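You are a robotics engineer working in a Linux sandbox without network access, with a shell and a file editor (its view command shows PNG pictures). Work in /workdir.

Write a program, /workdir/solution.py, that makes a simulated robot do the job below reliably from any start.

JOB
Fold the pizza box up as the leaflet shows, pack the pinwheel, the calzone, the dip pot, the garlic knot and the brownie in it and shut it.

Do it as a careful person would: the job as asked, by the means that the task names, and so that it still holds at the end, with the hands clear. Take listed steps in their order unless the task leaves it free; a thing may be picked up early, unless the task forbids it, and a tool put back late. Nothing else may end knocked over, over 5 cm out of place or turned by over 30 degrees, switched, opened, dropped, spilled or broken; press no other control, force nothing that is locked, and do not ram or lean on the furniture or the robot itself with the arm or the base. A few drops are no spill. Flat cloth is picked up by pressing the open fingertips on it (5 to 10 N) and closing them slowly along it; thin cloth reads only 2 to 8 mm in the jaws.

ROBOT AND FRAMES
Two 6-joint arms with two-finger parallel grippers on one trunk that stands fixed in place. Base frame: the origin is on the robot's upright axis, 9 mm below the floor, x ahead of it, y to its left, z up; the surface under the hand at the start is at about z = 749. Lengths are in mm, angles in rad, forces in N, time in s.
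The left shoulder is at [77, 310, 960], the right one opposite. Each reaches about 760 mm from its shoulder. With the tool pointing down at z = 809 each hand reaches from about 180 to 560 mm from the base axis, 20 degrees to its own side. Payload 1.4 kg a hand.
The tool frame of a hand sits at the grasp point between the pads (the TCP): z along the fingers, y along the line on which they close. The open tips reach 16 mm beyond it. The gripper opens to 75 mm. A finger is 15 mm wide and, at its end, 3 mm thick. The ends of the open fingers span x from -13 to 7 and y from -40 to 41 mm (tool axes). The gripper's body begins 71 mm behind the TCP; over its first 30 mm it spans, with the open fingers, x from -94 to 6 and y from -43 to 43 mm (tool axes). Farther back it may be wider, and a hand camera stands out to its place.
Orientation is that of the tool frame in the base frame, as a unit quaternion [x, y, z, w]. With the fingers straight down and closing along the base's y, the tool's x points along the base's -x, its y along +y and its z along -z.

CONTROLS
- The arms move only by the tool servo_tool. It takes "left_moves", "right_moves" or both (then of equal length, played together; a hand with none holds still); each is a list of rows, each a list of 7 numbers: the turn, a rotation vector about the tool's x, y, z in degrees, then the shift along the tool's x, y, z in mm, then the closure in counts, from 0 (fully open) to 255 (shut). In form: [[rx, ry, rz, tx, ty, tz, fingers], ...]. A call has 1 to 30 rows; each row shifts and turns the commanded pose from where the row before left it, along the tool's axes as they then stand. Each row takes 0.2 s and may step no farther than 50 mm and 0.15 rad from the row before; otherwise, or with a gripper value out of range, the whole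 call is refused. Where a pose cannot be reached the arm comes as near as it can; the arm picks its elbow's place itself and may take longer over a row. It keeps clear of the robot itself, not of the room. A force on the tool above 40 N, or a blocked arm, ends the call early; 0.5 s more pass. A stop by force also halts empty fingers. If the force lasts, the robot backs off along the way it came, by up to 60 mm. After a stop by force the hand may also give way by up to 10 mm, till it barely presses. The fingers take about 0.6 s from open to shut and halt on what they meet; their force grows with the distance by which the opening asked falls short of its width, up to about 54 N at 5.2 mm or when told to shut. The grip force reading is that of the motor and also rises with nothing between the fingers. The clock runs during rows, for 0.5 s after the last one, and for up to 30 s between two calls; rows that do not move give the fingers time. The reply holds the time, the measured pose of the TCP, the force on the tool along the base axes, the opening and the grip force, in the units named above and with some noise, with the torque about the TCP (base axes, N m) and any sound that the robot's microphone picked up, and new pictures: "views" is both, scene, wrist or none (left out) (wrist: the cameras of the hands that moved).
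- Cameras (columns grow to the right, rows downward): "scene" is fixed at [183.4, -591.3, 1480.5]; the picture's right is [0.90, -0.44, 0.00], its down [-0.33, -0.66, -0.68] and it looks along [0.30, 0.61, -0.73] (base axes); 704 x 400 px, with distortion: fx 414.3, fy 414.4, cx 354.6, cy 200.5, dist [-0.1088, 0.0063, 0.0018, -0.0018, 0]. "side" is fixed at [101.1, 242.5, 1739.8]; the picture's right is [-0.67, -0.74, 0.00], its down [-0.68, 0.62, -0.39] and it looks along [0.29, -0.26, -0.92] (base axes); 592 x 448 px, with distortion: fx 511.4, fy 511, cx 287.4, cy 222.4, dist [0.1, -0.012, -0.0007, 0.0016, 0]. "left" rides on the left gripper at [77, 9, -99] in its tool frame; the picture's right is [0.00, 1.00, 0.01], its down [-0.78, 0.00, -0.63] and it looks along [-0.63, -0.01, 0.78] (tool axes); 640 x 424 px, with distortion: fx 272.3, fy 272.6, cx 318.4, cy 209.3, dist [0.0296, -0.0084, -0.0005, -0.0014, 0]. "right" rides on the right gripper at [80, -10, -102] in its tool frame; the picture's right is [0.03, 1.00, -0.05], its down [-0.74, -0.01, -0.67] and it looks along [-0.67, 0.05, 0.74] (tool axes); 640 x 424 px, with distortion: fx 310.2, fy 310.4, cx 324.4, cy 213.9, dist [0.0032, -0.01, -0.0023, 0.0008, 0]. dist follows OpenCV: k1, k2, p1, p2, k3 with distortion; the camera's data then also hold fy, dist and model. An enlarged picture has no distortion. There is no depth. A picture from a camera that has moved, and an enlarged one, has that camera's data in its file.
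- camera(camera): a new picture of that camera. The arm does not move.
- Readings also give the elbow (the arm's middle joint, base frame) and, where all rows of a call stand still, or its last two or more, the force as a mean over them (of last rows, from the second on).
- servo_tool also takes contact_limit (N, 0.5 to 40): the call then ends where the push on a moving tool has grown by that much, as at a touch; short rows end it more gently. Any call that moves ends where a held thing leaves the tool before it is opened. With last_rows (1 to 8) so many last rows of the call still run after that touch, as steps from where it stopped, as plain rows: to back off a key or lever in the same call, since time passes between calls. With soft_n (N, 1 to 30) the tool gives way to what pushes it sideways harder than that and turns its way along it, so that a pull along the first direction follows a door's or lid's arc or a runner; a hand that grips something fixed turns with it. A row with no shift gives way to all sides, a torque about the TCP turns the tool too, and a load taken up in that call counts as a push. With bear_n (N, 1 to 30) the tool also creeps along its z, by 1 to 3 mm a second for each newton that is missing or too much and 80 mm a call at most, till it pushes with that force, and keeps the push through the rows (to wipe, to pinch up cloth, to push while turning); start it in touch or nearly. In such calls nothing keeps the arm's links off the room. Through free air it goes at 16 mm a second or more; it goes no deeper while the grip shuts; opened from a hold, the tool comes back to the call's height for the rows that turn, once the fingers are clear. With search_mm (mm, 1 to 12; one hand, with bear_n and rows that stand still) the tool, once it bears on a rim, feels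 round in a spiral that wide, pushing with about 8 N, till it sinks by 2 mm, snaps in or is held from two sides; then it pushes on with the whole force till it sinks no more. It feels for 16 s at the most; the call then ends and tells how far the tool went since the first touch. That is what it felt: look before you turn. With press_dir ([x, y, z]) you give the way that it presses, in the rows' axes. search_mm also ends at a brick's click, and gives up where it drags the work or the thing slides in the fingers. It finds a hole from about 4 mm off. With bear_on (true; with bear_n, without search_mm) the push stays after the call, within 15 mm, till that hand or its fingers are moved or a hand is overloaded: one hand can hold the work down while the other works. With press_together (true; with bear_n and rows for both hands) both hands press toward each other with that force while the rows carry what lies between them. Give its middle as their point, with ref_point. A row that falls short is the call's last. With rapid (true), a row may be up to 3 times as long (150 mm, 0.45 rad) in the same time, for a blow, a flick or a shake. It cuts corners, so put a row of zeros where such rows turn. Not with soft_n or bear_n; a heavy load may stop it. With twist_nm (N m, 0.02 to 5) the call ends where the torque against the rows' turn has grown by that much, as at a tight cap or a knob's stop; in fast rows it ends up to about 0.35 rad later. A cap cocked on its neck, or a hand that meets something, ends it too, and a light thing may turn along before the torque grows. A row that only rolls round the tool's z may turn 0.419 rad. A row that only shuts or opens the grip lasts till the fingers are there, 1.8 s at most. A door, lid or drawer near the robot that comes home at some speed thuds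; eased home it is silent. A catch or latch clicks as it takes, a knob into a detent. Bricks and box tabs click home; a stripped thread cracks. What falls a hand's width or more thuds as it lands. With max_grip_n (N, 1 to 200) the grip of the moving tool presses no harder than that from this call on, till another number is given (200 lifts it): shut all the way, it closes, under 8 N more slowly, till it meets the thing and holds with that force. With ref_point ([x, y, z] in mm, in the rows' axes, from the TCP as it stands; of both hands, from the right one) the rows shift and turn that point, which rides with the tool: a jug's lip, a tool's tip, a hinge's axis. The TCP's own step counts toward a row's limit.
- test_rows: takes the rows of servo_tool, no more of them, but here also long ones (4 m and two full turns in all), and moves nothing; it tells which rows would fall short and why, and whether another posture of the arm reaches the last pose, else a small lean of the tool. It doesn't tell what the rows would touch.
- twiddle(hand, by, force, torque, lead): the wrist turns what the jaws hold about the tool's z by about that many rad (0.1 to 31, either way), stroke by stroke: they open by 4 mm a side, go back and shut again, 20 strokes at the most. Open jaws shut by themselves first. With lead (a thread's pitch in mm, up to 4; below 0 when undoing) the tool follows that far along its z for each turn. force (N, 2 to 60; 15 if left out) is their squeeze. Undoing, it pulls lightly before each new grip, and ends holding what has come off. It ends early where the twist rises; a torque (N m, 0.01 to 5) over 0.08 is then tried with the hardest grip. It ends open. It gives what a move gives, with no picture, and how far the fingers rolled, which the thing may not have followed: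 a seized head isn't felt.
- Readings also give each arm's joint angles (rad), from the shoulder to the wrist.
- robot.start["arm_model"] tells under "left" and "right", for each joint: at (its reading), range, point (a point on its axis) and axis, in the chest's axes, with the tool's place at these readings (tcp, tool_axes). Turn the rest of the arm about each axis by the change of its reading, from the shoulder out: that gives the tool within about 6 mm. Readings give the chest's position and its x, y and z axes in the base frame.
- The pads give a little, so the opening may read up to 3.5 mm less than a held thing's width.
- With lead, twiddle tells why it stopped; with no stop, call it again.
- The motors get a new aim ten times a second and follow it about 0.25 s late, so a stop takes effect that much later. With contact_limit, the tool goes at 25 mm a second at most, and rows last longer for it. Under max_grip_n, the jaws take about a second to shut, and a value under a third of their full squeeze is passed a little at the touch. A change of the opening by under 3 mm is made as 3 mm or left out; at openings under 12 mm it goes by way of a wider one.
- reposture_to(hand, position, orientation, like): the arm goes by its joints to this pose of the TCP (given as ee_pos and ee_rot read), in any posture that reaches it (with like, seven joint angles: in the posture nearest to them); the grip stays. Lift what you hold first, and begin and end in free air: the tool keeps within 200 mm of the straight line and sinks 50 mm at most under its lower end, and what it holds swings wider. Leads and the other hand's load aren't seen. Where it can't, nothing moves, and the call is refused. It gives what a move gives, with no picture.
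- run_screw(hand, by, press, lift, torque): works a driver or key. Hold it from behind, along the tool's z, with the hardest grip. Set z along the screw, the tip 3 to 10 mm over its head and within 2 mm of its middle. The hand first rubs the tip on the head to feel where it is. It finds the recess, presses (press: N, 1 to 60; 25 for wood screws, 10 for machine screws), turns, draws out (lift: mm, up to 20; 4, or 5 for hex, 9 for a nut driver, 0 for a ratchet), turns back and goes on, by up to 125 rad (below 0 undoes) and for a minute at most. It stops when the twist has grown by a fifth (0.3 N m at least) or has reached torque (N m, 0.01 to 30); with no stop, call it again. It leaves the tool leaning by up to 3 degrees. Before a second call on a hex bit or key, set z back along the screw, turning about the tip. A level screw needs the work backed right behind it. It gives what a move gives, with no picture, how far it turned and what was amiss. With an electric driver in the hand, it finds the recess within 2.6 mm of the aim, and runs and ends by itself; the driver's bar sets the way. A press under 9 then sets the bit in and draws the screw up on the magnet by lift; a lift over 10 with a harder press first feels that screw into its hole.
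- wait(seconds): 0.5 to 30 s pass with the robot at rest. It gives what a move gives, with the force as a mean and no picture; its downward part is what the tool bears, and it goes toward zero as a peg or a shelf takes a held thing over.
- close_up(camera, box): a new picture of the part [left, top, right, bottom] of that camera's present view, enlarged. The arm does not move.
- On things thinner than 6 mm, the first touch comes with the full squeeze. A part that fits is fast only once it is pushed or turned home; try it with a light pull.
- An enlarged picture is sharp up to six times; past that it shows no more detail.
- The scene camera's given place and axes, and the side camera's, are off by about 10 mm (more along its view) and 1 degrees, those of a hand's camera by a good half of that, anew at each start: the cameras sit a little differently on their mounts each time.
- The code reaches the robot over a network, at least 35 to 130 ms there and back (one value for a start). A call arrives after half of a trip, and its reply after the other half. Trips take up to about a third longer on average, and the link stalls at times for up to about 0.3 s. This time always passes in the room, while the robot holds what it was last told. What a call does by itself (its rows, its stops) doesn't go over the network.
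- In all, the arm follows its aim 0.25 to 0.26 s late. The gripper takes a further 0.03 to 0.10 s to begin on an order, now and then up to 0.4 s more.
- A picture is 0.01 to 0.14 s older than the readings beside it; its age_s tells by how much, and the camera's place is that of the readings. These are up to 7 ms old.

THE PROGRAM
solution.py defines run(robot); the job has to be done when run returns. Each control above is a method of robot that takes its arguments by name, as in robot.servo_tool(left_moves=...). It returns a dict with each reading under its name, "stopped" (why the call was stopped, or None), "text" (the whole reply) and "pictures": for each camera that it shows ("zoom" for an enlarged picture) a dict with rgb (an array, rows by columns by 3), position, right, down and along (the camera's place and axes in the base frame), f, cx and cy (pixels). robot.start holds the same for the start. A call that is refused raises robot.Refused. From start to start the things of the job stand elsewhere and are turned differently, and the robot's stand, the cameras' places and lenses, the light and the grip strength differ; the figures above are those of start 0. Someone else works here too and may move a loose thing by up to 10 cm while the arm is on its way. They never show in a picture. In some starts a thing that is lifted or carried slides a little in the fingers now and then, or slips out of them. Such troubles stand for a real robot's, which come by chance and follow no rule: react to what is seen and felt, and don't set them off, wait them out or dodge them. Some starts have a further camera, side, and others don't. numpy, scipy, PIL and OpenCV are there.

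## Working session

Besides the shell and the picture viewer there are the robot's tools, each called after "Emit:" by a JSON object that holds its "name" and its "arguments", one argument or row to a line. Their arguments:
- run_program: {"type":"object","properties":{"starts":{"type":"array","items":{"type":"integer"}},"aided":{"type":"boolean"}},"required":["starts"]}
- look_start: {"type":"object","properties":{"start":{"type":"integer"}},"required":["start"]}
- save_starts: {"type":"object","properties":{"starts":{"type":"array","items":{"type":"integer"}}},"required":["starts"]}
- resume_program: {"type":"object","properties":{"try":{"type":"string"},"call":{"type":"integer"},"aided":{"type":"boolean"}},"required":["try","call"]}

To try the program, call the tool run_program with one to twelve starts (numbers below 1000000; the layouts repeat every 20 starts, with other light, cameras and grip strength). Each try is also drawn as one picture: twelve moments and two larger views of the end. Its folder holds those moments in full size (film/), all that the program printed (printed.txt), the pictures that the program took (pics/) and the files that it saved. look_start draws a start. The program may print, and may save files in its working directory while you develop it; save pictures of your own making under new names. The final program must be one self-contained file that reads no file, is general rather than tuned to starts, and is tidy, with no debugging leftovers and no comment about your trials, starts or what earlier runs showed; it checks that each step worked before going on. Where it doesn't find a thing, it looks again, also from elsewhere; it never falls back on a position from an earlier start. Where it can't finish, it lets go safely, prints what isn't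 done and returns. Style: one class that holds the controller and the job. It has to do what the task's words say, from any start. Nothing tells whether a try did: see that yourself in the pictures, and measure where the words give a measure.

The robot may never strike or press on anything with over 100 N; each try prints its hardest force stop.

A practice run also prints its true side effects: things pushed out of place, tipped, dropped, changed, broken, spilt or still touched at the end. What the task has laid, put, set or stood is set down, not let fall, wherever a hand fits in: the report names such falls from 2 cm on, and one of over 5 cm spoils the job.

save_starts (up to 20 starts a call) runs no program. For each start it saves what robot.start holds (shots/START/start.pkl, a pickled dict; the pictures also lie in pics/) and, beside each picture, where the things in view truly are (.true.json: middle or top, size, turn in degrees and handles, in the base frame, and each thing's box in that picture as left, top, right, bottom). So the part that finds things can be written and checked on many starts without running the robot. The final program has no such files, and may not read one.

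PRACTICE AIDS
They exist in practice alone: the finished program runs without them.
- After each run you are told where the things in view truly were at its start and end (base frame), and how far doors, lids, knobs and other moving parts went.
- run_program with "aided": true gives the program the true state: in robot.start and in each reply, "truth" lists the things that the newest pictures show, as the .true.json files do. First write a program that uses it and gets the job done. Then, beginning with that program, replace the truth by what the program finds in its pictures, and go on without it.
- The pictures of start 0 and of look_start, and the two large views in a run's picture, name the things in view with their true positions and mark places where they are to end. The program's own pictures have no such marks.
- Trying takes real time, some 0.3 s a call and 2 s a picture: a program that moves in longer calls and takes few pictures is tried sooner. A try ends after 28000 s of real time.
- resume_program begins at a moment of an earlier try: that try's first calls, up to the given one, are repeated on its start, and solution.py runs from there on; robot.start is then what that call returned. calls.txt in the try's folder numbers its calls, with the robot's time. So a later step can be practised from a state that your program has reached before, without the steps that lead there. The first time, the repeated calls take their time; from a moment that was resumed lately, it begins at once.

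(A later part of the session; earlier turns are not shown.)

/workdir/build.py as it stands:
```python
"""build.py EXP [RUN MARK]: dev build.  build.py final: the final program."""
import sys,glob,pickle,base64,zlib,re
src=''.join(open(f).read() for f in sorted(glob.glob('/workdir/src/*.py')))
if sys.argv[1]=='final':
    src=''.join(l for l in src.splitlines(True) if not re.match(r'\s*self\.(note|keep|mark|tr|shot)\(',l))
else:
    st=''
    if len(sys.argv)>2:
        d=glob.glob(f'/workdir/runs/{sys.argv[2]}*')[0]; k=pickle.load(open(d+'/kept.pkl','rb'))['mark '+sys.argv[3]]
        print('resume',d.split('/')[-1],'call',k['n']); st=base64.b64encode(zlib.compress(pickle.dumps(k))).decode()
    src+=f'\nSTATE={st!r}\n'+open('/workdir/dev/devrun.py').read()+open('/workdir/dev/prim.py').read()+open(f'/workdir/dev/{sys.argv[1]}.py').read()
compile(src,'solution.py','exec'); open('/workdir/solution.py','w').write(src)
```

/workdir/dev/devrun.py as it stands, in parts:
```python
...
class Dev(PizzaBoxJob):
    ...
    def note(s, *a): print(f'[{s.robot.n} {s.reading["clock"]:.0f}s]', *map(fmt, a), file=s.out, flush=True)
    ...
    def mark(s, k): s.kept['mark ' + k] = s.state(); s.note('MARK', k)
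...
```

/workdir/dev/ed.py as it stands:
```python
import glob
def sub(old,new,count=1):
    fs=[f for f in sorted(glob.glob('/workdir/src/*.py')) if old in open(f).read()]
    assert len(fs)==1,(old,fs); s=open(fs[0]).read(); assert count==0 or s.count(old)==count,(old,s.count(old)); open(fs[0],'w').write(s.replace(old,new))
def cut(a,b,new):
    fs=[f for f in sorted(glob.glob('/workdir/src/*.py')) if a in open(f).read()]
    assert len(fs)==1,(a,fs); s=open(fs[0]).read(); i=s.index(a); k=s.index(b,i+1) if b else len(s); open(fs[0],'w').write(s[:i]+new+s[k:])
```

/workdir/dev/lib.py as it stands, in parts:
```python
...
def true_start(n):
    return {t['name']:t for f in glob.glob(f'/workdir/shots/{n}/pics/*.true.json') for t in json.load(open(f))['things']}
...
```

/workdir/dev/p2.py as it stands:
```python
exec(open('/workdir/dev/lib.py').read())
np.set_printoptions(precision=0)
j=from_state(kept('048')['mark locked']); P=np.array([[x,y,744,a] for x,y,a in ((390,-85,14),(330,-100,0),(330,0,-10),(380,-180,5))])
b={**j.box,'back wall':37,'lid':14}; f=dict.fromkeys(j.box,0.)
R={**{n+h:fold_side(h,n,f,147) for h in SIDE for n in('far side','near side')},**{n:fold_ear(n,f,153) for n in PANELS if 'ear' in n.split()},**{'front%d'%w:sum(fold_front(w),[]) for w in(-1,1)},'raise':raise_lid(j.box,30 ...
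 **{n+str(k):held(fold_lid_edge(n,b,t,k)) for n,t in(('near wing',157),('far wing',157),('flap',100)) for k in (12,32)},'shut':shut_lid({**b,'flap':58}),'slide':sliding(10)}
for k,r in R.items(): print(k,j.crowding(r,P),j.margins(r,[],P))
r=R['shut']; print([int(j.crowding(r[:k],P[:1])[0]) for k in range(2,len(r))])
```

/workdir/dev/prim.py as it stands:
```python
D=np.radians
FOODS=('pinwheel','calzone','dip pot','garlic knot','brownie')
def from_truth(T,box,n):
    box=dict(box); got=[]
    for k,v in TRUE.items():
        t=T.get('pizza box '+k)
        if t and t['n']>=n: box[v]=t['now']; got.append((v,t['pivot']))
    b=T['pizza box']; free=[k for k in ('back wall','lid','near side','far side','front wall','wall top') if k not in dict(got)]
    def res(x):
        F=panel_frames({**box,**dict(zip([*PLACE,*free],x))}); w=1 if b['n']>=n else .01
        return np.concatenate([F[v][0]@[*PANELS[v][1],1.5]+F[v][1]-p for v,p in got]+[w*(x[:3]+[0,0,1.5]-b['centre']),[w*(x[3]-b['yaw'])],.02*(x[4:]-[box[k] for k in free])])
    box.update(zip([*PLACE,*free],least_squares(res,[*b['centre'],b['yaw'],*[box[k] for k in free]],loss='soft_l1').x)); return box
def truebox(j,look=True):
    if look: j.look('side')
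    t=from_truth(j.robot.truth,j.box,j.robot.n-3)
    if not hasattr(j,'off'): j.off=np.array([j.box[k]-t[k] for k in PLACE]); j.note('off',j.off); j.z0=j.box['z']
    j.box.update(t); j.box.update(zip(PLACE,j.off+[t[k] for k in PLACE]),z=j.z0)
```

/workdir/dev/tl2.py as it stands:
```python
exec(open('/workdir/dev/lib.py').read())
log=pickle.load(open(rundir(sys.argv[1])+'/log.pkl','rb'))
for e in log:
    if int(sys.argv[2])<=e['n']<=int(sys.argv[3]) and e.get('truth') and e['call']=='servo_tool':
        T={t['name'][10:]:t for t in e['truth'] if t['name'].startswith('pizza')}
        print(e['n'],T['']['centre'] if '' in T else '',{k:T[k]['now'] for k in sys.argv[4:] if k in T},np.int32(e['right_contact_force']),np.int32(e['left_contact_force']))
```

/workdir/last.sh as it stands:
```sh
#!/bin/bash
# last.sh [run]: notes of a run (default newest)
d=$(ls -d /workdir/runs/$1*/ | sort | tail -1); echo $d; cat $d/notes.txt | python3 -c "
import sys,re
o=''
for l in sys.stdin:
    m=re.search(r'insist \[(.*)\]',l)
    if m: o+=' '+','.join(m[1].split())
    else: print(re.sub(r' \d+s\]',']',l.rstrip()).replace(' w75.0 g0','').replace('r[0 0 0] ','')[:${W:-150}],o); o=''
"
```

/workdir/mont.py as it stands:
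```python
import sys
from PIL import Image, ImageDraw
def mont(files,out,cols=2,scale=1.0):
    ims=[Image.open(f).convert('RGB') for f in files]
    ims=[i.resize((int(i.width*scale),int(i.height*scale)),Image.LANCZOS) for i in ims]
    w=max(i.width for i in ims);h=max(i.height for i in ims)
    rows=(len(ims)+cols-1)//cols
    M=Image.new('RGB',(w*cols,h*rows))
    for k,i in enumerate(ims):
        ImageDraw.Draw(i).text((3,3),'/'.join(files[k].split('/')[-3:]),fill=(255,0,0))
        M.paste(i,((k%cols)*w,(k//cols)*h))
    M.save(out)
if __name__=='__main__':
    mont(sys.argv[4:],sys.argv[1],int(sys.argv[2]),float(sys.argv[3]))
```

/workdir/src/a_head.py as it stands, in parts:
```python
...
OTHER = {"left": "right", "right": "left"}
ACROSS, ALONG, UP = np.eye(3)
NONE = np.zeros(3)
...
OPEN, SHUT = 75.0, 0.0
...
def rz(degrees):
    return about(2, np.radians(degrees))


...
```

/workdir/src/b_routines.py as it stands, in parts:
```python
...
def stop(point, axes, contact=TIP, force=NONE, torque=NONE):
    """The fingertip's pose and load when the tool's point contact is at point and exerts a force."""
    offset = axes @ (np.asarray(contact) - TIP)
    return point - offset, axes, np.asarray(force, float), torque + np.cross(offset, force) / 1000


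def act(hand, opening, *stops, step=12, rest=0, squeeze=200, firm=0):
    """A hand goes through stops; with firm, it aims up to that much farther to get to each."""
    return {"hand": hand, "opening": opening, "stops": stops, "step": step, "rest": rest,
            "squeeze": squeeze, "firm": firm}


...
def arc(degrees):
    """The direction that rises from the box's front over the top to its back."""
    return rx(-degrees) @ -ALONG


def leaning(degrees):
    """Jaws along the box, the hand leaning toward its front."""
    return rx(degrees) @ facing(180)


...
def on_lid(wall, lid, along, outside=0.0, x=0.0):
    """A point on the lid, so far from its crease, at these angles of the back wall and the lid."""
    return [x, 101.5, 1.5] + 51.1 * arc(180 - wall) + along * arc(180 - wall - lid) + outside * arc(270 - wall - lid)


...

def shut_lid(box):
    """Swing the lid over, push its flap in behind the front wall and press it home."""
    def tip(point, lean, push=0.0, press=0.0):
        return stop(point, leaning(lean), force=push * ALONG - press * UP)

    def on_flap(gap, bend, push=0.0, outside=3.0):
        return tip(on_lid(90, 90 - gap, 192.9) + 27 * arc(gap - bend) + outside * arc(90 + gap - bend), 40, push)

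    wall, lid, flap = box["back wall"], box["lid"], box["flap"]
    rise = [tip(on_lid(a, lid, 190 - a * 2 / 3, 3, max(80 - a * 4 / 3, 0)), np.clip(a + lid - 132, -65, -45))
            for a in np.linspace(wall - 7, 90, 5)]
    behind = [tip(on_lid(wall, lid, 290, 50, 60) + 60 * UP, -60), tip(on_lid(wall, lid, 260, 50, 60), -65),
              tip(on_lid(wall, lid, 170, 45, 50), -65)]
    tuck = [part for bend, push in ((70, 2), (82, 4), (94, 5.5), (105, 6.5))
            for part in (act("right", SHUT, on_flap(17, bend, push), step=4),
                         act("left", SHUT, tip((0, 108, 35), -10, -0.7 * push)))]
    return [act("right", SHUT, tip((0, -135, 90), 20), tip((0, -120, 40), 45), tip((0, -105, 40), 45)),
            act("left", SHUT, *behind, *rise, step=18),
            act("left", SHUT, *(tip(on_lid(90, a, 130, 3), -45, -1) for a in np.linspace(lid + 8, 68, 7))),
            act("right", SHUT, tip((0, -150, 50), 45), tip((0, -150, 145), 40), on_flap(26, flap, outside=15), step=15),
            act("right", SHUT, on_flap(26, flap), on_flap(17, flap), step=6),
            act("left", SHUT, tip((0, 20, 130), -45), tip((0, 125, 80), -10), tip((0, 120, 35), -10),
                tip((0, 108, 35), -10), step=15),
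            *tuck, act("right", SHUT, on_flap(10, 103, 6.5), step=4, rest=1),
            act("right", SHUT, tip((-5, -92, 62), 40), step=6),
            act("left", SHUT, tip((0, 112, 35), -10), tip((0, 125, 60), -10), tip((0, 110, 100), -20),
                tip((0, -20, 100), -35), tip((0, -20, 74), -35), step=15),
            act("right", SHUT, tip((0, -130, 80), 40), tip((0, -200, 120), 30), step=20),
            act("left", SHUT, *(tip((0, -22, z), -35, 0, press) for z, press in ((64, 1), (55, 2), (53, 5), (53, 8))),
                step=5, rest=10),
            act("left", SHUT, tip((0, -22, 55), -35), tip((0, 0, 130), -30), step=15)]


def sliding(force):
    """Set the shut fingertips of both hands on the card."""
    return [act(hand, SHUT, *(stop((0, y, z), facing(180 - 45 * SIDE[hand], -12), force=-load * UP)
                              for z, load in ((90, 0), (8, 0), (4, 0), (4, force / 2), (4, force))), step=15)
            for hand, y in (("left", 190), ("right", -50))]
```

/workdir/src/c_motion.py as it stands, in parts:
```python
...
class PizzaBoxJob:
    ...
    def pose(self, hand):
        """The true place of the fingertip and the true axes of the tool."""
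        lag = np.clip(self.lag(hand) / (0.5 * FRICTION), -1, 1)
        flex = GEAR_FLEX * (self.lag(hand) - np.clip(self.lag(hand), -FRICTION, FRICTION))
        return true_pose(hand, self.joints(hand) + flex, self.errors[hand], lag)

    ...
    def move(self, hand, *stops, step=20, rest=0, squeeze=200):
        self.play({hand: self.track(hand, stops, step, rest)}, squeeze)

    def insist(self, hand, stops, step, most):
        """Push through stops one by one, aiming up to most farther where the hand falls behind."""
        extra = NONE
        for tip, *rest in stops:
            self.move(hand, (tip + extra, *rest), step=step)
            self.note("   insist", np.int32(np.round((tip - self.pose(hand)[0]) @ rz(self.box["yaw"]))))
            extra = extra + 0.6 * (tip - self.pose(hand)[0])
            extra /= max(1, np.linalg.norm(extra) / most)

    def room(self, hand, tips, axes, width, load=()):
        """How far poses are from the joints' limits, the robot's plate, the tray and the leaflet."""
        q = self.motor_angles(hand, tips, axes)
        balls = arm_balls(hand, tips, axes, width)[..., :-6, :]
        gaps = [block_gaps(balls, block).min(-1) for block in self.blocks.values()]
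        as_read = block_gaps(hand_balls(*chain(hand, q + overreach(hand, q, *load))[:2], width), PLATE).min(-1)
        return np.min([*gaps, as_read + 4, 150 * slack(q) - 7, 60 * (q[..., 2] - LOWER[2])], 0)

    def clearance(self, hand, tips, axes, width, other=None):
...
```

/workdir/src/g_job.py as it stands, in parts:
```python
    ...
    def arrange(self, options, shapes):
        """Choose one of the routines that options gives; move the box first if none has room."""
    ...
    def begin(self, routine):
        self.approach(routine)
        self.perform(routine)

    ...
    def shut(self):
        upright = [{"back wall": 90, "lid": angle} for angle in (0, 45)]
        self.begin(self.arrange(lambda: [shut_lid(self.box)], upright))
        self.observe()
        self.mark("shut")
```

```bash
cd /workdir && cat > /tmp/e.py <<'EOF'
exec(open('/workdir/dev/ed.py').read())
sub("192.9) + 27 * arc(gap - bend)","192.9) + 31 * arc(gap - bend)")
cut('''    tuck = [part for bend, push in''','''    return [act("right", SHUT, tip((0, -135, 90)''','''    tuck = [on_flap(*stage) for stage in ((17, 72, 2), (17, 86, 4), (15, 96, 4.5), (13, 106, 5), (12, 110, 5), (10.5, 108, 5))]
''')
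sub('''                tip((0, 108, 35), -10), step=15),
            *tuck, act("right", SHUT, on_flap(10, 103, 6.5), step=4, rest=1),
            act("right", SHUT, tip((-5, -92, 62), 40), step=6),''','''                tip((0, 106, 35), -10), step=15),
            act("right", SHUT, *tuck, step=5, firm=10),
            act("right", SHUT, tip((0, -92, 57), 40, 2), tip((0, -97, 58), 40), step=4),''')
sub('''            self.note("   insist", np.int32(np.round((tip - self.pose(hand)[0]) @ rz(self.box["yaw"]))))''','''            self.note("   insist", np.int32(np.round((tip - self.pose(hand)[0]) @ rz(self.box["yaw"]))))''')
sub('''        self.begin(self.arrange(lambda: [shut_lid(self.box)], upright))
''','''        routine = self.arrange(lambda: [shut_lid(self.box)], upright)
        self.mark("to shut")
        self.begin(routine)
''')
EOF
python3 /tmp/e.py; echo 'def experiment(j):
    j.shut()' > dev/x8.py; python3 build.py x8 049 flap
```

```text
resume 049_start17 call 843
```

Emit:
{"name": "resume_program", "arguments": {
  "try": "049_start17",
  "call": 843,
  "aided": true
}}

```text
start 17: the program ran to its end; ended at 965 s after 62 calls; force stops 0; side effects: none; picture: runs/050_start17/film.png
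truly, at the start (base frame, mm): pizza box middle [318.0, -88.0, 743.0], turned 9.0 degrees; pinwheel middle [575.0, 180.0, 755.0], turned -11.0 degrees; pizza box inside top [318.0, -87.0, 744.0], turned 9.0 degrees; calzone middle [586.0, 101.0, 757.0], turned -172.0 degrees; dip pot middle [591.0, 16.0, 756.0], turned -133.0 degrees; garlic knot middle [577.0, -58.0, 757.0], turned 151.0 degrees; brownie middle [587.0, -131.0, 757.0], turned 176.0 degrees; pizza box front wall middle [338.0, -214.0, 743.0], turned to -0.0 degrees (shut 90.0, open 0.0); pizza box left side middle [197.0, -108.0, 743.0], turned to 0.0 degrees (shut 90.0, open 0.0); pizza box wall top middle [343.0, -243.0, 743.0], turned to -0.0 degrees (shut 90.0, open 0.0); pizza box left front ear middle [218.0, -234.0, 743.0], turned to -0.0 degrees (shut 90.0, open 0.0); pizza box right side middle [439.0, -69.0, 743.0], turned to 0.0 degrees (shut 90.0, open 0.0); pizza box inner wall middle [347.0, -271.0, 743.0], turned to 0.0 degrees (shut 90.0, open 0.0); pizza box back wall middle [298.0, 37.0, 743.0], turned to -0.0 degrees (shut 90.0, open 0.0); pizza box right front ear middle [459.0, -195.0, 743.0], turned to -0.0 degrees (shut 90.0, open 0.0); pizza box lid middle [278.0, 158.0, 743.0], turned to 0.0 degrees (shut 90.0, open 0.0)
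truly, at the end (base frame, mm): pizza box middle [376.0, -288.0, 743.0], turned 2.0 degrees; pinwheel middle [575.0, 180.0, 755.0], turned -11.0 degrees; pizza box inside top [376.0, -287.0, 744.0], turned 2.0 degrees; calzone middle [586.0, 101.0, 757.0], turned -172.0 degrees; dip pot middle [591.0, 16.0, 756.0], turned -133.0 degrees; garlic knot middle [577.0, -58.0, 757.0], turned 151.0 degrees; brownie middle [587.0, -131.0, 757.0], turned 176.0 degrees; pizza box left lid wing middle [280.0, -187.0, 880.0], turned to 88.5 degrees (shut 90.0, open 0.0); pizza box lid flap middle [372.0, -189.0, 987.0], turned to 47.7 degrees (shut 90.0, open 0.0); pizza box lid middle [371.0, -163.0, 878.0], turned to 45.5 degrees (shut 90.0, open 0.0); pizza box left side middle [279.0, -292.0, 769.0], turned to 89.5 degrees (shut 90.0, open 0.0); pizza box left back ear middle [304.0, -191.0, 769.0], turned to 86.7 degrees (shut 90.0, open 0.0); pizza box left front ear middle [312.0, -389.0, 769.0], turned to 89.6 degrees (shut 90.0, open 0.0); pizza box right lid wing middle [464.0, -180.0, 880.0], turned to 89.9 degrees (shut 90.0, open 0.0); pizza box back wall middle [372.0, -170.0, 763.0], turned to 49.9 degrees (shut 90.0, open 0.0); pizza box wall top middle [379.0, -387.0, 795.0], turned to 81.0 degrees (shut 90.0, open 0.0)
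truly, parts that move: pizza box front wall turns from 90 (shut) to 0 (open) degrees: -0 at the start, -0 to 90.4 on the way, 89.5 at the end; pizza box left side turns from 90 (shut) to 0 (open) degrees: 0 at the start, 0 to 90.3 on the way, 89.5 at the end; pizza box wall top turns from 90 (shut) to 0 (open) degrees: -0 at the start, -0 to 81 on the way, 81 at the end; pizza box left front ear turns from 90 (shut) to 0 (open) degrees: -0 at the start, -0 to 89.9 on the way, 89.6 at the end; pizza box right side turns from 90 (shut) to 0 (open) degrees: 0 at the start, 0 to 88.9 on the way, 88.9 at the end; pizza box inner wall turns from 90 (shut) to 0 (open) degrees: 0 at the start, 0 to 103.9 on the way, 98.1 at the end; pizza box back wall turns from 90 (shut) to 0 (open) degrees: -0 at the start, -0 to 90.4 on the way, 49.9 at the end; pizza box right front ear turns from 90 (shut) to 0 (open) degrees: -0 at the start, -0 to -0 on the way, -0 at the end
```

```bash
cd /workdir && W=120 ./last.sh | grep -v "w8.7\|w39\|w55"; python3 dev/tl2.py 050 875 925 'back wall' lid 'lid flap' | sed "s/[':]//g"
```

```text
/workdir/runs/050_start17/
[843] margins [-59.4] 
[843] move [ 434.3 -231.3  743.9    5.9] by [-60.4  58.5   0.   -3.2] 21.6 
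[861] seen | fw=90 
[861] margins [22.0] 
[861] MARK to shut 
[865] R [-4 -106 37] e[-4 -1 -3] r[0 1 0] w0.0 g36 | 
[869] L [1 86 184] e[1 1 2] r[-1 -1 0] w0.0 g40 | lid=18 X=372 YAW=4 
[871] L [5 -19 109] e[5 -1 5] r[-1 0 0] w0.0 g39 | lid=65 
[873] R [-3 -107 131] e[-3 0 -3] r[0 1 0] w0.0 g37 | Y=-179 
[875] R [-1 -107 92] e[-1 2 0] w0.0 g36 | lid=72 flap=59 Y=-176 
[877] L [7 105 33] e[7 -1 -2] r[0 -1 0] w0.0 g40 | nbe=90 fbe=90 bw=90 
[889] R [0 -83 57] e[0 4 0] r[1 2 0] w0.0 g37 | lid=77 flap=95 X=369 Y=-163  3,-2,-3 4,-2,-2 2,-2,0 -1,3,-1 2,-3,2 0,-4,0
[891] R [-1 -95 57] e[-1 2 -1] w0.0 g36 | nbe=88 fbe=87 bw=62 lid=48 Y=-187 YAW=2 
[893] L [5 -26 99] e[5 -6 25] r[-3 0 -1] w0.0 g40 | fbe=90 bw=74 lid=57 X=378 Y=-280 
[895] R [1 -198 117] e[1 2 -3] r[0 1 0] w0.0 g36 | fbe=95 bw=75 flap=57 
[897] L [9 -42 82] e[9 -20 29] r[-6 -1 0] w0.0 g39 | nbe=89 fbe=90 bw=84 lid=67 fw=93 flap=49 
[899] L [-2 -4 122] e[-2 -4 -8] w0.0 g39 | bw=58 lid=51 fw=90 flap=48 X=376 Y=-286 
[905] seen | nbe=87 bw=50 lid=46 Y=-288 
[905] MARK shut 
[905] real 92.6 cpu 4.76 
875 [373.0, -176.0, 743.0] {lid 72.5, lid flap 58.6} [0 0 3] [-8  8  1]
877 [373.0, -175.0, 743.0] {back wall 90.4, lid 72.8, lid flap 58.6} [-2  1  3] [-7  6  1]
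879 [372.0, -172.0, 743.0] {back wall 89.9, lid 73.4, lid flap 64.1} [ 0 -2  3] [-6  8  0]
881 [371.0, -169.0, 743.0] {back wall 89.6, lid 74.2, lid flap 72.9} [-3 -1  3] [-7  7  1]
883 [370.0, -168.0, 743.0] {back wall 89.4, lid 78.2, lid flap 79.8} [ 0 -2  3] [-8  8  1]
885 [369.0, -165.0, 743.0] {back wall 89.3, lid 78.2, lid flap 79.9} [-5 -3  3] [-7  8  2]
887 [369.0, -164.0, 743.0] {back wall 89.6, lid 77.3, lid flap 94.6} [ 0 -4  3] [-8  8  1]
889 [369.0, -163.0, 743.0] {back wall 89.7, lid 77.1, lid flap 94.8} [-8  1  2] [-7  8  1]
891 [369.0, -187.0, 743.0] {back wall 62.5, lid 47.9} [-4  3  0] [-7  8  1]
893 [378.0, -280.0, 743.0] {back wall 73.5, lid 56.7} [-4  2  0] [0 0 6]
895 [378.0, -280.0, 743.0] {back wall 75.1, lid 56.6, lid flap 56.6} [ 0  0 -4] [0 1 6]
897 [379.0, -280.0, 743.0] {back wall 84.0, lid 67.3, lid flap 48.9} [ 2 -1 -4] [-1  0 13]
899 [376.0, -286.0, 743.0] {back wall 57.9, lid 50.6, lid flap 47.7} [ 1  0 -3] [-1  0 -3]
901 [376.0, -288.0, 743.0] {back wall 49.9, lid 45.5, lid flap 47.7} [ 0 -3  3] [ 7 -2  1]
```

```bash
cd /workdir && cat > /tmp/e.py <<'EOF'
exec(open('/workdir/dev/ed.py').read())
cut('''    tuck = [on_flap(*stage)''','''    return [act("right", SHUT, tip((0, -135, 90)''','''    tuck = [tip((0, y, z), 40, push) for y, z, push in (
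        (-103, 82, 2), (-99, 77, 3.5), (-96, 71, 4.5), (-91, 69, 5), (-86, 69, 5.5), (-82, 69, 6), (-81, 69, 6),
        (-81, 60, 5.5), (-82, 53, 5), (-88, 54, 3), (-94, 57, 1), (-102, 61, 0))]
''')
cut('''            act("right", SHUT, *tuck, step=5, firm=10),''','''def sliding(force)''','''            act("right", SHUT, *tuck, step=5, firm=12),
            act("left", SHUT, tip((0, 140, 35), -10), tip((0, 230, 90), -20), step=20),
            act("right", SHUT, tip((0, -135, 75), 40), tip((0, -125, 115), 30), tip((0, -55, 115), 20), step=20),
            act("right", SHUT, *(tip((0, -55, z), 20) for z in (75, 64, 56, 53.5, 53.5, 53.5, 53.5)), step=8, firm=20),
            act("right", SHUT, tip((0, -55, 60), 20), tip((0, -90, 130), 20), step=15)]


''')
sub('''    def tip(point, lean, push=0.0, press=0.0):
        return stop(point, leaning(lean), force=push * ALONG - press * UP)''','''    def tip(point, lean, push=0.0):
        return stop(point, leaning(lean), force=push * ALONG)''')
cut('''    def insist(self''','''    def room(self''','''    def insist(self, hand, stops, step, most):
        """Push through stops one by one, aiming up to most farther where the hand falls behind.

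        The stops follow the other hand, which holds the work, as it gives way.
        """
        extra, anchor = NONE, self.pose(OTHER[hand])[0]

        def drift():
            return (self.pose(OTHER[hand])[0] - anchor) * [1, 1, 0]

        for tip, *rest in stops:
            self.move(hand, (tip + drift() + extra, *rest), step=step)
            self.note("   insist", np.int32(np.round((tip + drift() - self.pose(hand)[0]) @ rz(self.box["yaw"]))))
            extra = extra + 0.6 * (tip + drift() - self.pose(hand)[0])
            extra /= max(1, np.linalg.norm(extra) / most)

''')
EOF
python3 /tmp/e.py; echo 'def experiment(j):
    j.shut()
    for k in range(2): j.robot.wait(seconds=30); truebox(j); j.note(j.box["lid"],j.box["back wall"])' > dev/x8.py; python3 build.py x8 050 "to shut"
```

```text
resume 050_start17 call 861
```

Emit:
{"name": "resume_program", "arguments": {
  "try": "050_start17",
  "call": 861,
  "aided": true
}}

```text
start 17: the program ran to its end; ended at 1036 s after 70 calls; force stops 0; side effects: none; picture: runs/051_start17/film.png
truly, at the start (base frame, mm): pizza box middle [318.0, -88.0, 743.0], turned 9.0 degrees; pinwheel middle [575.0, 180.0, 755.0], turned -11.0 degrees; pizza box inside top [318.0, -87.0, 744.0], turned 9.0 degrees; calzone middle [586.0, 101.0, 757.0], turned -172.0 degrees; dip pot middle [591.0, 16.0, 756.0], turned -133.0 degrees; garlic knot middle [577.0, -58.0, 757.0], turned 151.0 degrees; brownie middle [587.0, -131.0, 757.0], turned 176.0 degrees; pizza box front wall middle [338.0, -214.0, 743.0], turned to -0.0 degrees (shut 90.0, open 0.0); pizza box left side middle [197.0, -108.0, 743.0], turned to 0.0 degrees (shut 90.0, open 0.0); pizza box wall top middle [343.0,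 -243.0, 743.0], turned to -0.0 degrees (shut 90.0, open 0.0); pizza box left front ear middle [218.0, -234.0, 743.0], turned to -0.0 degrees (shut 90.0, open 0.0); pizza box right side middle [439.0, -69.0, 743.0], turned to 0.0 degrees (shut 90.0, open 0.0); pizza box inner wall middle [347.0, -271.0, 743.0], turned to 0.0 degrees (shut 90.0, open 0.0); pizza box back wall middle [298.0, 37.0, 743.0], turned to -0.0 degrees (shut 90.0, open 0.0); pizza box right front ear middle [459.0, -195.0, 743.0], turned to -0.0 degrees (shut 90.0, open 0.0); pizza box lid middle [278.0, 158.0, 743.0], turned to 0.0 degrees (shut 90.0, open 0.0)
truly, at the end (base frame, mm): pizza box middle [370.0, -189.0, 743.0], turned 2.0 degrees; pinwheel middle [575.0, 180.0, 755.0], turned -11.0 degrees; pizza box inside top [370.0, -188.0, 744.0], turned 2.0 degrees; calzone middle [586.0, 101.0, 757.0], turned -172.0 degrees; dip pot middle [591.0, 16.0, 756.0], turned -133.0 degrees; garlic knot middle [577.0, -58.0, 757.0], turned 151.0 degrees; brownie middle [587.0, -131.0, 757.0], turned 176.0 degrees; pizza box lid flap middle [368.0, -110.0, 978.0], turned to 67.2 degrees (shut 90.0, open 0.0); pizza box lid middle [367.0, -73.0, 878.0], turned to 48.7 degrees (shut 90.0, open 0.0); pizza box left lid wing middle [275.0, -96.0, 878.0], turned to 88.5 degrees (shut 90.0, open 0.0); pizza box right lid wing middle [459.0, -90.0, 878.0], turned to 89.7 degrees (shut 90.0, open 0.0); pizza box left side middle [274.0, -193.0, 769.0], turned to 89.5 degrees (shut 90.0, open 0.0); pizza box left front ear middle [306.0, -290.0, 769.0], turned to 89.6 degrees (shut 90.0, open 0.0); pizza box left back ear middle [299.0, -92.0, 769.0], turned to 86.8 degrees (shut 90.0, open 0.0); pizza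 box back wall middle [367.0, -72.0, 763.0], turned to 51.3 degrees (shut 90.0, open 0.0); pizza box wall top middle [374.0, -288.0, 795.0], turned to 80.9 degrees (shut 90.0, open 0.0)
truly, parts that move: pizza box front wall turns from 90 (shut) to 0 (open) degrees: -0 at the start, -0 to 89.6 on the way, 89.5 at the end; pizza box left side turns from 90 (shut) to 0 (open) degrees: 0 at the start, 0 to 89.6 on the way, 89.5 at the end; pizza box wall top turns from 90 (shut) to 0 (open) degrees: -0 at the start, -0 to 81 on the way, 80.9 at the end; pizza box left front ear turns from 90 (shut) to 0 (open) degrees: -0 at the start, -0 to 89.6 on the way, 89.6 at the end; pizza box right side turns from 90 (shut) to 0 (open) degrees: 0 at the start, 0 to 88.9 on the way, 88.9 at the end; pizza box inner wall turns from 90 (shut) to 0 (open) degrees: 0 at the start, 0 to 99.5 on the way, 98.2 at the end; pizza box back wall turns from 90 (shut) to 0 (open) degrees: -0 at the start, -0 to 90.5 on the way, 51.3 at the end; pizza box right front ear turns from 90 (shut) to 0 (open) degrees: -0 at the start, -0 to -0 on the way, -0 at the end
```

```bash
cd /workdir && W=120 ./last.sh | tail -12; python3 dev/tl2.py 051 877 935 'back wall' lid 'lid flap' | sed "s/[':]//g; s/\.0//g; s/back wall/bw/; s/lid flap/f/" | cut -d'}' -f1
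```

```text
[875] R [-1 -107 92] e[-1 2 0] w0.0 g36 | lid=73 flap=58 Y=-176 
[877] L [6 106 32] e[6 0 -3] r[0 -1 0] w0.0 g39 | nbe=90 fbe=90 bw=90 
[901] R [-1 -96 57] e[-1 6 -4] w0.0 g36 | nbe=88 fbe=87 bw=60 lid=50 Y=-188 YAW=2  1,0,-3 3,1,0 1,2,-1 3,-1,0 1,0,4 1,-9,0 -3,-12,-4 -1,-12,-6 4,-11,-5 -2,-3,-2 0,4,2 -2,6,4
[903] L [1 228 85] e[1 -2 -5] r[1 0 1] w0.0 g40 | bw=51 lid=49 X=370 
[905] R [-1 -53 113] e[-1 2 -2] r[1 1 1] w0.0 g36 | flap=67 
[919] R [-2 -55 51] e[-2 0 -2] w0.0 g36 |  2,-1,0 1,0,1 0,0,-1 -1,0,-1 -2,0,-1 -1,0,0 2,0,2
[921] R [0 -89 130] e[0 1 0] w0.0 g36 | 
[927] seen | 
[927] MARK shut 
[929] 48.7 51.3 
[931] 48.7 51.3 
[931] real 144.2 cpu 1.42 
877 [373, -176, 743] {bw 90.5, lid 73.2, f 57.9
879 [371, -171, 743] {bw 90, lid 74.7, f 62.5
881 [370, -169, 743] {bw 89.4, lid 76.6, f 74
883 [369, -168, 743] {bw 87.5, lid 79.9, f 80.1
885 [368, -165, 743] {bw 86.4, lid 81.1, f 100
887 [369, -163, 743] {bw 86.5, lid 81.9, f 112.9
889 [369, -163, 743] {bw 85.9, lid 75.5, f 123.1
891 [370, -179, 743] {bw 69, lid 54.1
893 [371, -187, 743] {bw 60, lid 50.3
895 [371, -188, 743] {bw 59.9, lid 50.3
897 [371, -188, 743] {bw 59.8, lid 50.4
899 [371, -188, 743] {bw 59.7, lid 50.4
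901 [371, -188, 743] {bw 59.7, lid 50.4
903 [370, -189, 743] {bw 51.3, lid 48.7
905 [370, -189, 743] {bw 51.3, lid 48.7, f 67.2
907 [370, -189, 743] {bw 51.3, lid 48.7
909 [370, -189, 743] {bw 51.3, lid 48.7
911 [370, -189, 743] {bw 51.3, lid 48.7
913 [370, -189, 743] {bw 51.3, lid 48.7
915 [370, -189, 743] {bw 51.3, lid 48.7
917 [370, -189, 743] {bw 51.3, lid 48.7
919 [370, -189, 743] {bw 51.3, lid 48.7
921 [370, -189, 743] {bw 51.3, lid 48.7
923 [370, -189, 743] {bw 51.3, lid 48.7, f 67.2
```

```bash
cd /workdir && cat > /tmp/e.py <<'EOF'
exec(open('/workdir/dev/ed.py').read())
cut('''def shut_lid(box):''','''def sliding(force)''','''def shut_lid(box):
    """Swing the lid over; one finger pushes its flap in behind the front wall, the other presses it home."""
    def tip(point, lean, push=0.0, jaw=0.0, press=0.0):
        return stop(point, leaning(lean), (1.5, 17.5 * jaw, 15), push * ALONG - press * UP)

    def on_flap(gap, outside=3.0):
        bend = gap - box["flap"]
        return tip(on_lid(90, 90 - gap, 192.9) + 27 * arc(bend) + outside * arc(90 + bend), 40, jaw=-1)

    wall, lid = box["back wall"], box["lid"]
    behind = [tip(on_lid(wall, lid, 290, 50, 60) + 40 * UP, -60), tip(on_lid(wall, lid, 260, 50, 60), -65),
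              tip(on_lid(wall, lid, 170, 45, 50), -65)]
    rise = [tip(on_lid(a, lid, 190 - a * 2 / 3, 3, max(80 - a * 4 / 3, 0)), np.clip(a + lid - 132, -65, -45))
            for a in np.linspace(wall - 7, 90, 5)]
    tuck = [tip((0, y, z), 40, push, -1) for y, z, push in (
        (-101, 84, 2), (-97, 78, 3.5), (-94, 72, 4.5), (-89, 70, 5), (-85, 70, 5), (-82, 69, 5), (-82, 62, 5), (-83, 55, 4.5))]
    home = [tip((0, y, z), lean, push, 1, press) for y, z, lean, push, press in (
        (-59, 75, 28, 2, 0), (-62, 70, 15, 0, 1), (-63, 61, 4, 0, 2), (-63, 52, -3, 0, 3), (-63, 52, -3, 0, 5))]
    return [act("right", 35, tip((0, -135, 110), 20, jaw=1), tip((0, -120, 40), 35, jaw=1), tip((0, -105, 40), 35, jaw=1)),
            act("left", SHUT, *(behind if wall + lid < 75 else behind[2:]), *rise, step=18),
            act("left", SHUT, *(tip(on_lid(90, a, 130, 3), -45, -1) for a in np.linspace(lid + 8, 68, 7))),
            act("right", 35, tip((0, -150, 60), 35, jaw=1), tip((0, -150, 165), 40, jaw=1), on_flap(26, 15), step=15),
            act("right", 35, on_flap(26), on_flap(17), step=6),
            act("left", SHUT, tip((0, 20, 130), -45), tip((0, 125, 80), -10), tip((0, 120, 38), -10),
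                tip((0, 106, 38), -10), step=15),
            act("right", 35, *tuck, *home, *home[-1:] * 4, step=6, firm=12),
            act("right", 35, tip((0, -63, 58), 0, jaw=1), tip((0, -90, 130), 10, jaw=1), step=15),
            act("left", SHUT, tip((0, 130, 40), -10), tip((0, 200, 110), -20), step=20)]


''')
EOF
python3 /tmp/e.py; python3 dev/p2.py | grep shut; python3 build.py x8 050 "to shut"
```

```text
shut [61. 61. 52. 61.] [  2. -21. -58.   0.]
resume 050_start17 call 861
```

Emit:
{"name": "resume_program", "arguments": {
  "try": "050_start17",
  "call": 861,
  "aided": true
}}

```text
start 17: the program ran to its end; ended at 1029 s after 64 calls; force stops 0; side effects: none; picture: runs/052_start17/film.png
truly, at the start (base frame, mm): pizza box middle [318.0, -88.0, 743.0], turned 9.0 degrees; pinwheel middle [575.0, 180.0, 755.0], turned -11.0 degrees; pizza box inside top [318.0, -87.0, 744.0], turned 9.0 degrees; calzone middle [586.0, 101.0, 757.0], turned -172.0 degrees; dip pot middle [591.0, 16.0, 756.0], turned -133.0 degrees; garlic knot middle [577.0, -58.0, 757.0], turned 151.0 degrees; brownie middle [587.0, -131.0, 757.0], turned 176.0 degrees; pizza box front wall middle [338.0, -214.0, 743.0], turned to -0.0 degrees (shut 90.0, open 0.0); pizza box left side middle [197.0, -108.0, 743.0], turned to 0.0 degrees (shut 90.0, open 0.0); pizza box wall top middle [343.0, -243.0, 743.0], turned to -0.0 degrees (shut 90.0, open 0.0); pizza box left front ear middle [218.0, -234.0, 743.0], turned to -0.0 degrees (shut 90.0, open 0.0); pizza box right side middle [439.0, -69.0, 743.0], turned to 0.0 degrees (shut 90.0, open 0.0); pizza box inner wall middle [347.0, -271.0, 743.0], turned to 0.0 degrees (shut 90.0, open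 0.0); pizza box back wall middle [298.0, 37.0, 743.0], turned to -0.0 degrees (shut 90.0, open 0.0); pizza box right front ear middle [459.0, -195.0, 743.0], turned to -0.0 degrees (shut 90.0, open 0.0); pizza box lid middle [278.0, 158.0, 743.0], turned to 0.0 degrees (shut 90.0, open 0.0)
truly, at the end (base frame, mm): pizza box middle [369.0, -167.0, 743.0], turned 2.0 degrees; pinwheel middle [575.0, 180.0, 755.0], turned -11.0 degrees; calzone middle [586.0, 101.0, 757.0], turned -172.0 degrees; dip pot middle [591.0, 16.0, 756.0], turned -133.0 degrees; garlic knot middle [577.0, -58.0, 757.0], turned 151.0 degrees; brownie middle [587.0, -131.0, 757.0], turned 176.0 degrees; pizza box left lid wing middle [276.0, -168.0, 772.0], turned to 88.4 degrees (shut 90.0, open 0.0); pizza box left side middle [272.0, -171.0, 769.0], turned to 89.5 degrees (shut 90.0, open 0.0); pizza box left front ear middle [306.0, -268.0, 769.0], turned to 89.6 degrees (shut 90.0, open 0.0); pizza box left back ear middle [297.0, -71.0, 769.0], turned to 89.5 degrees (shut 90.0, open 0.0); pizza box back wall middle [365.0, -65.0, 769.0], turned to 89.0 degrees (shut 90.0, open 0.0); pizza box wall top middle [373.0, -265.0, 795.0], turned to 81.0 degrees (shut 90.0, open 0.0); pizza box lid middle [369.0, -161.0, 793.0], turned to 91.8 degrees (shut 90.0, open 0.0); pizza box lid flap middle [373.0, -257.0, 770.0], turned to 88.2 degrees (shut 90.0, open 0.0); pizza box inner wall middle [373.0, -261.0, 770.0], turned to 98.1 degrees (shut 90.0, open 0.0); pizza box front wall middle [373.0, -268.0, 769.0], turned to 89.5 degrees (shut 90.0, open 0.0)
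truly, parts that move: pizza box front wall turns from 90 (shut) to 0 (open) degrees: -0 at the start, -0 to 89.5 on the way, 89.5 at the end; pizza box left side turns from 90 (shut) to 0 (open) degrees: 0 at the start, 0 to 89.5 on the way, 89.5 at the end; pizza box wall top turns from 90 (shut) to 0 (open) degrees: -0 at the start, -0 to 81 on the way, 81 at the end; pizza box left front ear turns from 90 (shut) to 0 (open) degrees: -0 at the start, -0 to 89.6 on the way, 89.6 at the end; pizza box right side turns from 90 (shut) to 0 (open) degrees: 0 at the start, 0 to 88.9 on the way, 88.9 at the end; pizza box inner wall turns from 90 (shut) to 0 (open) degrees: 0 at the start, 0 to 98.2 on the way, 98.1 at the end; pizza box back wall turns from 90 (shut) to 0 (open) degrees: -0 at the start, -0 to 90.5 on the way, 89 at the end; pizza box right front ear turns from 90 (shut) to 0 (open) degrees: -0 at the start, -0 to -0 on the way, -0 at the end
```

```bash
cd /workdir && W=120 ./last.sh | tail -10; python3 dev/tl2.py 052 877 915 'back wall' lid 'lid flap' | sed "s/[':]//g; s/\.0//g; s/back wall/bw/; s/lid flap/f/" | cut -d'}' -f1
```

```text
[877] L [5 107 36] e[5 1 -2] w0.0 g39 | nbe=90 fbe=90 bw=90 
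[897] !! stopped in row 5 (right hand): the held thing left the tool; the commanded pose is now the measured one  1,0,-3 2,1,-1 2,1,-1 3,-1,2 1,0,1 1,0,3 1,0,-2 1,-1,1 -1,-4,-1
[911] R [0 -72 54] e[0 9 1] r[-1 -1 0] w34.9 g1 | bw=89 lid=92 flap=88 X=369 Y=-167 YAW=2  1,-3,4 -2,4,1 -6,5,-1 -5,4,-1 -5,4,-1 -2,1,-1 -1,0,-1 -1,0,-1
[913] R [3 -108 125] e[3 -1 -2] r[-1 0 0] w34.7 g0 | 
[915] L [1 197 108] e[1 -3 -2] r[1 0 0] w0.0 g40 | 
[921] seen | 
[921] MARK shut 
[923] 91.8 89.0 
[925] 91.8 89.0 
[925] real 155.3 cpu 1.19 
877 [372, -176, 743] {bw 90.5, lid 73.1, f 57
879 [370, -171, 743] {bw 90.2, lid 74.6, f 61.7
881 [369, -168, 743] {bw 89.7, lid 76.7, f 72.6
883 [369, -168, 743] {bw 87.4, lid 79.7, f 82.5
885 [368, -166, 743] {bw 86.4, lid 81.2, f 101
887 [369, -165, 743] {bw 86.4, lid 81, f 106.8
889 [369, -164, 743] {bw 86.5, lid 81.7, f 114.7
891 [369, -164, 743] {bw 86.6, lid 82.2, f 115
893 [369, -164, 743] {bw 86.9, lid 85.2, f 115.5
895 [369, -164, 743] {bw 87, lid 84.8, f 109.1
897 [370, -166, 743] {bw 89.3, lid 86.6, f 92.3
899 [372, -170, 743] {bw 89.3, lid 88.9, f 90.8
901 [372, -170, 743] {bw 89.3, lid 91.4, f 88.7
903 [372, -169, 743] {bw 89.2, lid 91.5, f 88.6
905 [372, -169, 743] {bw 89.2, lid 91.6, f 88.4
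907 [369, -167, 743] {bw 89.1, lid 91.7, f 88.4
909 [369, -167, 743] {bw 89.1, lid 91.8, f 88.3
911 [369, -167, 743] {bw 89, lid 91.8, f 88.2
913 [369, -167, 743] {bw 89, lid 91.8, f 88.2
915 [369, -167, 743] {bw 89, lid 91.8, f 88.2
```

```bash
cd /workdir
for s in 10 12 9; do grep -A1 "cost" runs/044_start$s/notes.txt | cut -c1-130 | sed 's/^\[[0-9 s]*\]//'; done; python3 - <<'EOF'
exec(open('/workdir/dev/lib.py').read())
T=true_start(17)
for k in ('calzone','dip pot','garlic knot','pizza box inside'): print(T[k])
EOF
ls runs/044_start10/pics | grep png | tail -28 | tr '\n' ' '
```

```text
 pinwheel [641.0, 40.0, 749.0] 118.0 left cost 20.0 150.0 -40.0
 MOVED low {name: pinwheel, centre: [654.0, 35.0, 749.0], size: [49.0, 49.0, 19.0], yaw: 118.0, tilt: 0, foot_top_z: [74
--
 calzone [637.0, 119.0, 751.0] -124.0 left cost 48.5 210.0 -45.0
 !! stopped in row 6 (left hand): the held thing left the tool; the commanded pose is now the measured one
--
 dip pot [637.0, -41.0, 751.0] 35.0 right cost 17.5 205.0 -35.0
 MOVED low {name: dip pot, centre: [652.0, -38.0, 751.0], size: [48.0, 48.0, 22.0], yaw: 37.0, tilt: 2, foot_top_z: [740
--
 garlic knot [662.0, -129.0, 751.0] 130.0 right cost 17.5 180.0 -35.0
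   e [-6.1  3.   1.6] w 37.4 37.1 5.30 [657.0, -119.0, 809.0] 1
 brownie [594.0, 212.0, 750.0] -64.0 left cost 11.0 205.0 -20.0
   e [-2.7  2.8 -1. ] w 40.3 34.6 16.8 [599.0, 220.0, 817.0] 1
 pinwheel [514.0, -85.0, 756.0] -29.0 right cost 0.00 290.0 0.00
   e [ 1.6 -0.7  2. ] w 46.0 46.0 6.00 [520.0, -82.0, 825.0] 1
 calzone [533.0, -18.0, 758.0] 150.0 left cost 15.0 150.0 -30.0
   e [ 0.6 -4.   2. ] w 40.2 36.7 4.30 [526.0, -18.0, 815.0] 1
 dip pot [492.0, -164.0, 757.0] -107.0 right cost 0.00 260.0 0.00
   e [-0.7 -2.5  0.5] w 46.8 46.8 8.90 [493.0, -163.0, 819.0] 0
 garlic knot [445.0, -218.0, 758.0] 126.0 right cost 0.00 75.0 0.00
   e [ 0.1 -2.9  2.4] w 41.7 40.6 14.1 [444.0, -218.0, 822.0] 0
 brownie [545.0, 72.0, 757.0] -62.0 left cost 12.0 40.0 0.00
   e [ 1.6 -3.5  3. ] w 39.8 39.4 8.10 [545.0, 72.0, 810.0] 2
 pinwheel [569.0, 94.0, 762.0] -86.0 left cost 10.0 160.0 -20.0
   e [-3.3 -1.4 -3.1] w 51.6 51.6 2.90 [574.0, 93.0, 833.0] 0
 calzone [565.0, 13.0, 764.0] 128.0 left cost 17.0 130.0 -30.0
   e [-1.9 -1.6 -2. ] w 41.8 38.8 12.4 [563.0, 13.0, 832.0] 1
 dip pot [566.0, -71.0, 763.0] 17.0 right cost 12.5 170.0 -25.0
   e [-1.5  2.4  0.2] w 46.4 46.4 7.50 [566.0, -67.0, 829.0] 0
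 garlic knot [534.0, -223.0, 765.0] 0.00 right cost 0.00 65.0 0.00
   e [ 1.2 -0.5  0.7] w 41.0 40.8 6.00 [534.0, -223.0, 831.0] 0
 brownie [553.0, -143.0, 763.0] 127.0 right cost 2.00 305.0 0.00
   e [0.8 0.7 1.3] w 36.8 34.4 3.30 [553.0, -143.0, 830.0] 0
{'name': 'calzone', 'centre': [586.0, 101.0, 757.0], 'size': [77.0, 45.0, 23.0], 'yaw': -172.0, 'tilt': 0, 'foot_top_z': [745.0, 768.0], 'box': [329, 223, 358, 255]}
{'name': 'dip pot', 'centre': [591.0, 16.0, 756.0], 'size': [54.0, 54.0, 22.0], 'yaw': -133.0, 'tilt': 0, 'foot_top_z': [745.0, 767.0], 'box': [284, 233, 313, 259]}
{'name': 'garlic knot', 'centre': [577.0, -58.0, 757.0], 'size': [41.0, 41.0, 23.0], 'yaw': 151.0, 'tilt': 0, 'foot_top_z': [745.0, 768.0]}
{'name': 'pizza box inside', 'top': [318.0, -87.0, 744.0], 'size': [166.0, 166.0], 'yaw': 9.0}
121_left.png 129_right.png 137_right.png 141_right.png 147_side.png 150_left.png 154_left.png 159_left.png 169_side.png 172_left.png 176_left.png 181_left.png 191_side.png 194_right.png 198_right.png 203_right.png 213_side.png 216_right.png 219_right.png 224_right.png 234_side.png 237_left.png 241_left.png 246_left.png 255_scene.png 256_side.png 257_side.png 268_side.png 
```

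```bash
cd /workdir && grep -v "^\[[0-9 s]*\] view" runs/044_start10/notes.txt | cut -c1-150 | tail -22; cd runs/044_start10/pics; python3 /workdir/mont.py /tmp/m.png 3 0.7 150_left.png 154_left.png 159_left.png 172_left.png 176_left.png 198_right.png
```

```text
[86 122s] adjusted 2.56 [436.5, -107.0, 741.1, 5.62]
[87 122s] off [-0.6 -5.9 -0.5] 4.57
[87 122s] MARK cal
[124 189s] pinwheel [641.0, 40.0, 749.0] 118.0 left cost 20.0 150.0 -40.0
[130 197s] MOVED low {name: pinwheel, centre: [654.0, 35.0, 749.0], size: [49.0, 49.0, 19.0], yaw: 118.0, tilt: 0, foot_top_z: [740.0, 759.0], n: 130}
[135 202s]   e [15.4  2.3 18.6] w 32.8 0.00 0.20 [655.0, 37.0, 749.0] 0
[144 213s] calzone [637.0, 119.0, 751.0] -124.0 left cost 48.5 210.0 -45.0
[154 223s] !! stopped in row 6 (left hand): the held thing left the tool; the commanded pose is now the measured one
[155 226s]   e [1.4 4.8 0.6] w 40.3 0.00 0.20 [639.0, 120.0, 751.0] 0
[164 237s] dip pot [637.0, -41.0, 751.0] 35.0 right cost 17.5 205.0 -35.0
[170 245s] MOVED low {name: dip pot, centre: [652.0, -38.0, 751.0], size: [48.0, 48.0, 22.0], yaw: 37.0, tilt: 2, foot_top_z: [740.0, 763.0], n: 170}
[175 250s]   e [ 2.3  6.4 18. ] w 37.1 0.00 0.00 [647.0, -24.0, 751.0] 0
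[184 261s] garlic knot [662.0, -129.0, 751.0] 130.0 right cost 17.5 180.0 -35.0
[195 274s]   e [-6.1  3.   1.6] w 37.4 37.1 5.30 [657.0, -119.0, 809.0] 1
[204 284s] brownie [594.0, 212.0, 750.0] -64.0 left cost 11.0 205.0 -20.0
[215 296s]   e [-2.7  2.8 -1. ] w 40.3 34.6 16.8 [599.0, 220.0, 817.0] 1
[230 313s] R [-9 41 2] e[-9 1 -2] r[0 1 0] w74.9 g0 | X=437 Y=-101 YAW=6
[232 315s] R [-2 47 3] e[-2 7 -1] r[0 0 1] w74.9 g0 | X=430 Y=-122
[234 317s] R [-3 41 60] e[-3 1 0] r[0 0 0] w74.9 g0 |
[237 321s] drag miss [7.91, 19.0, 3.75]
[239 323s] [40.3, 42.8]
[239 323s] real 258.3 cpu 16.8
```

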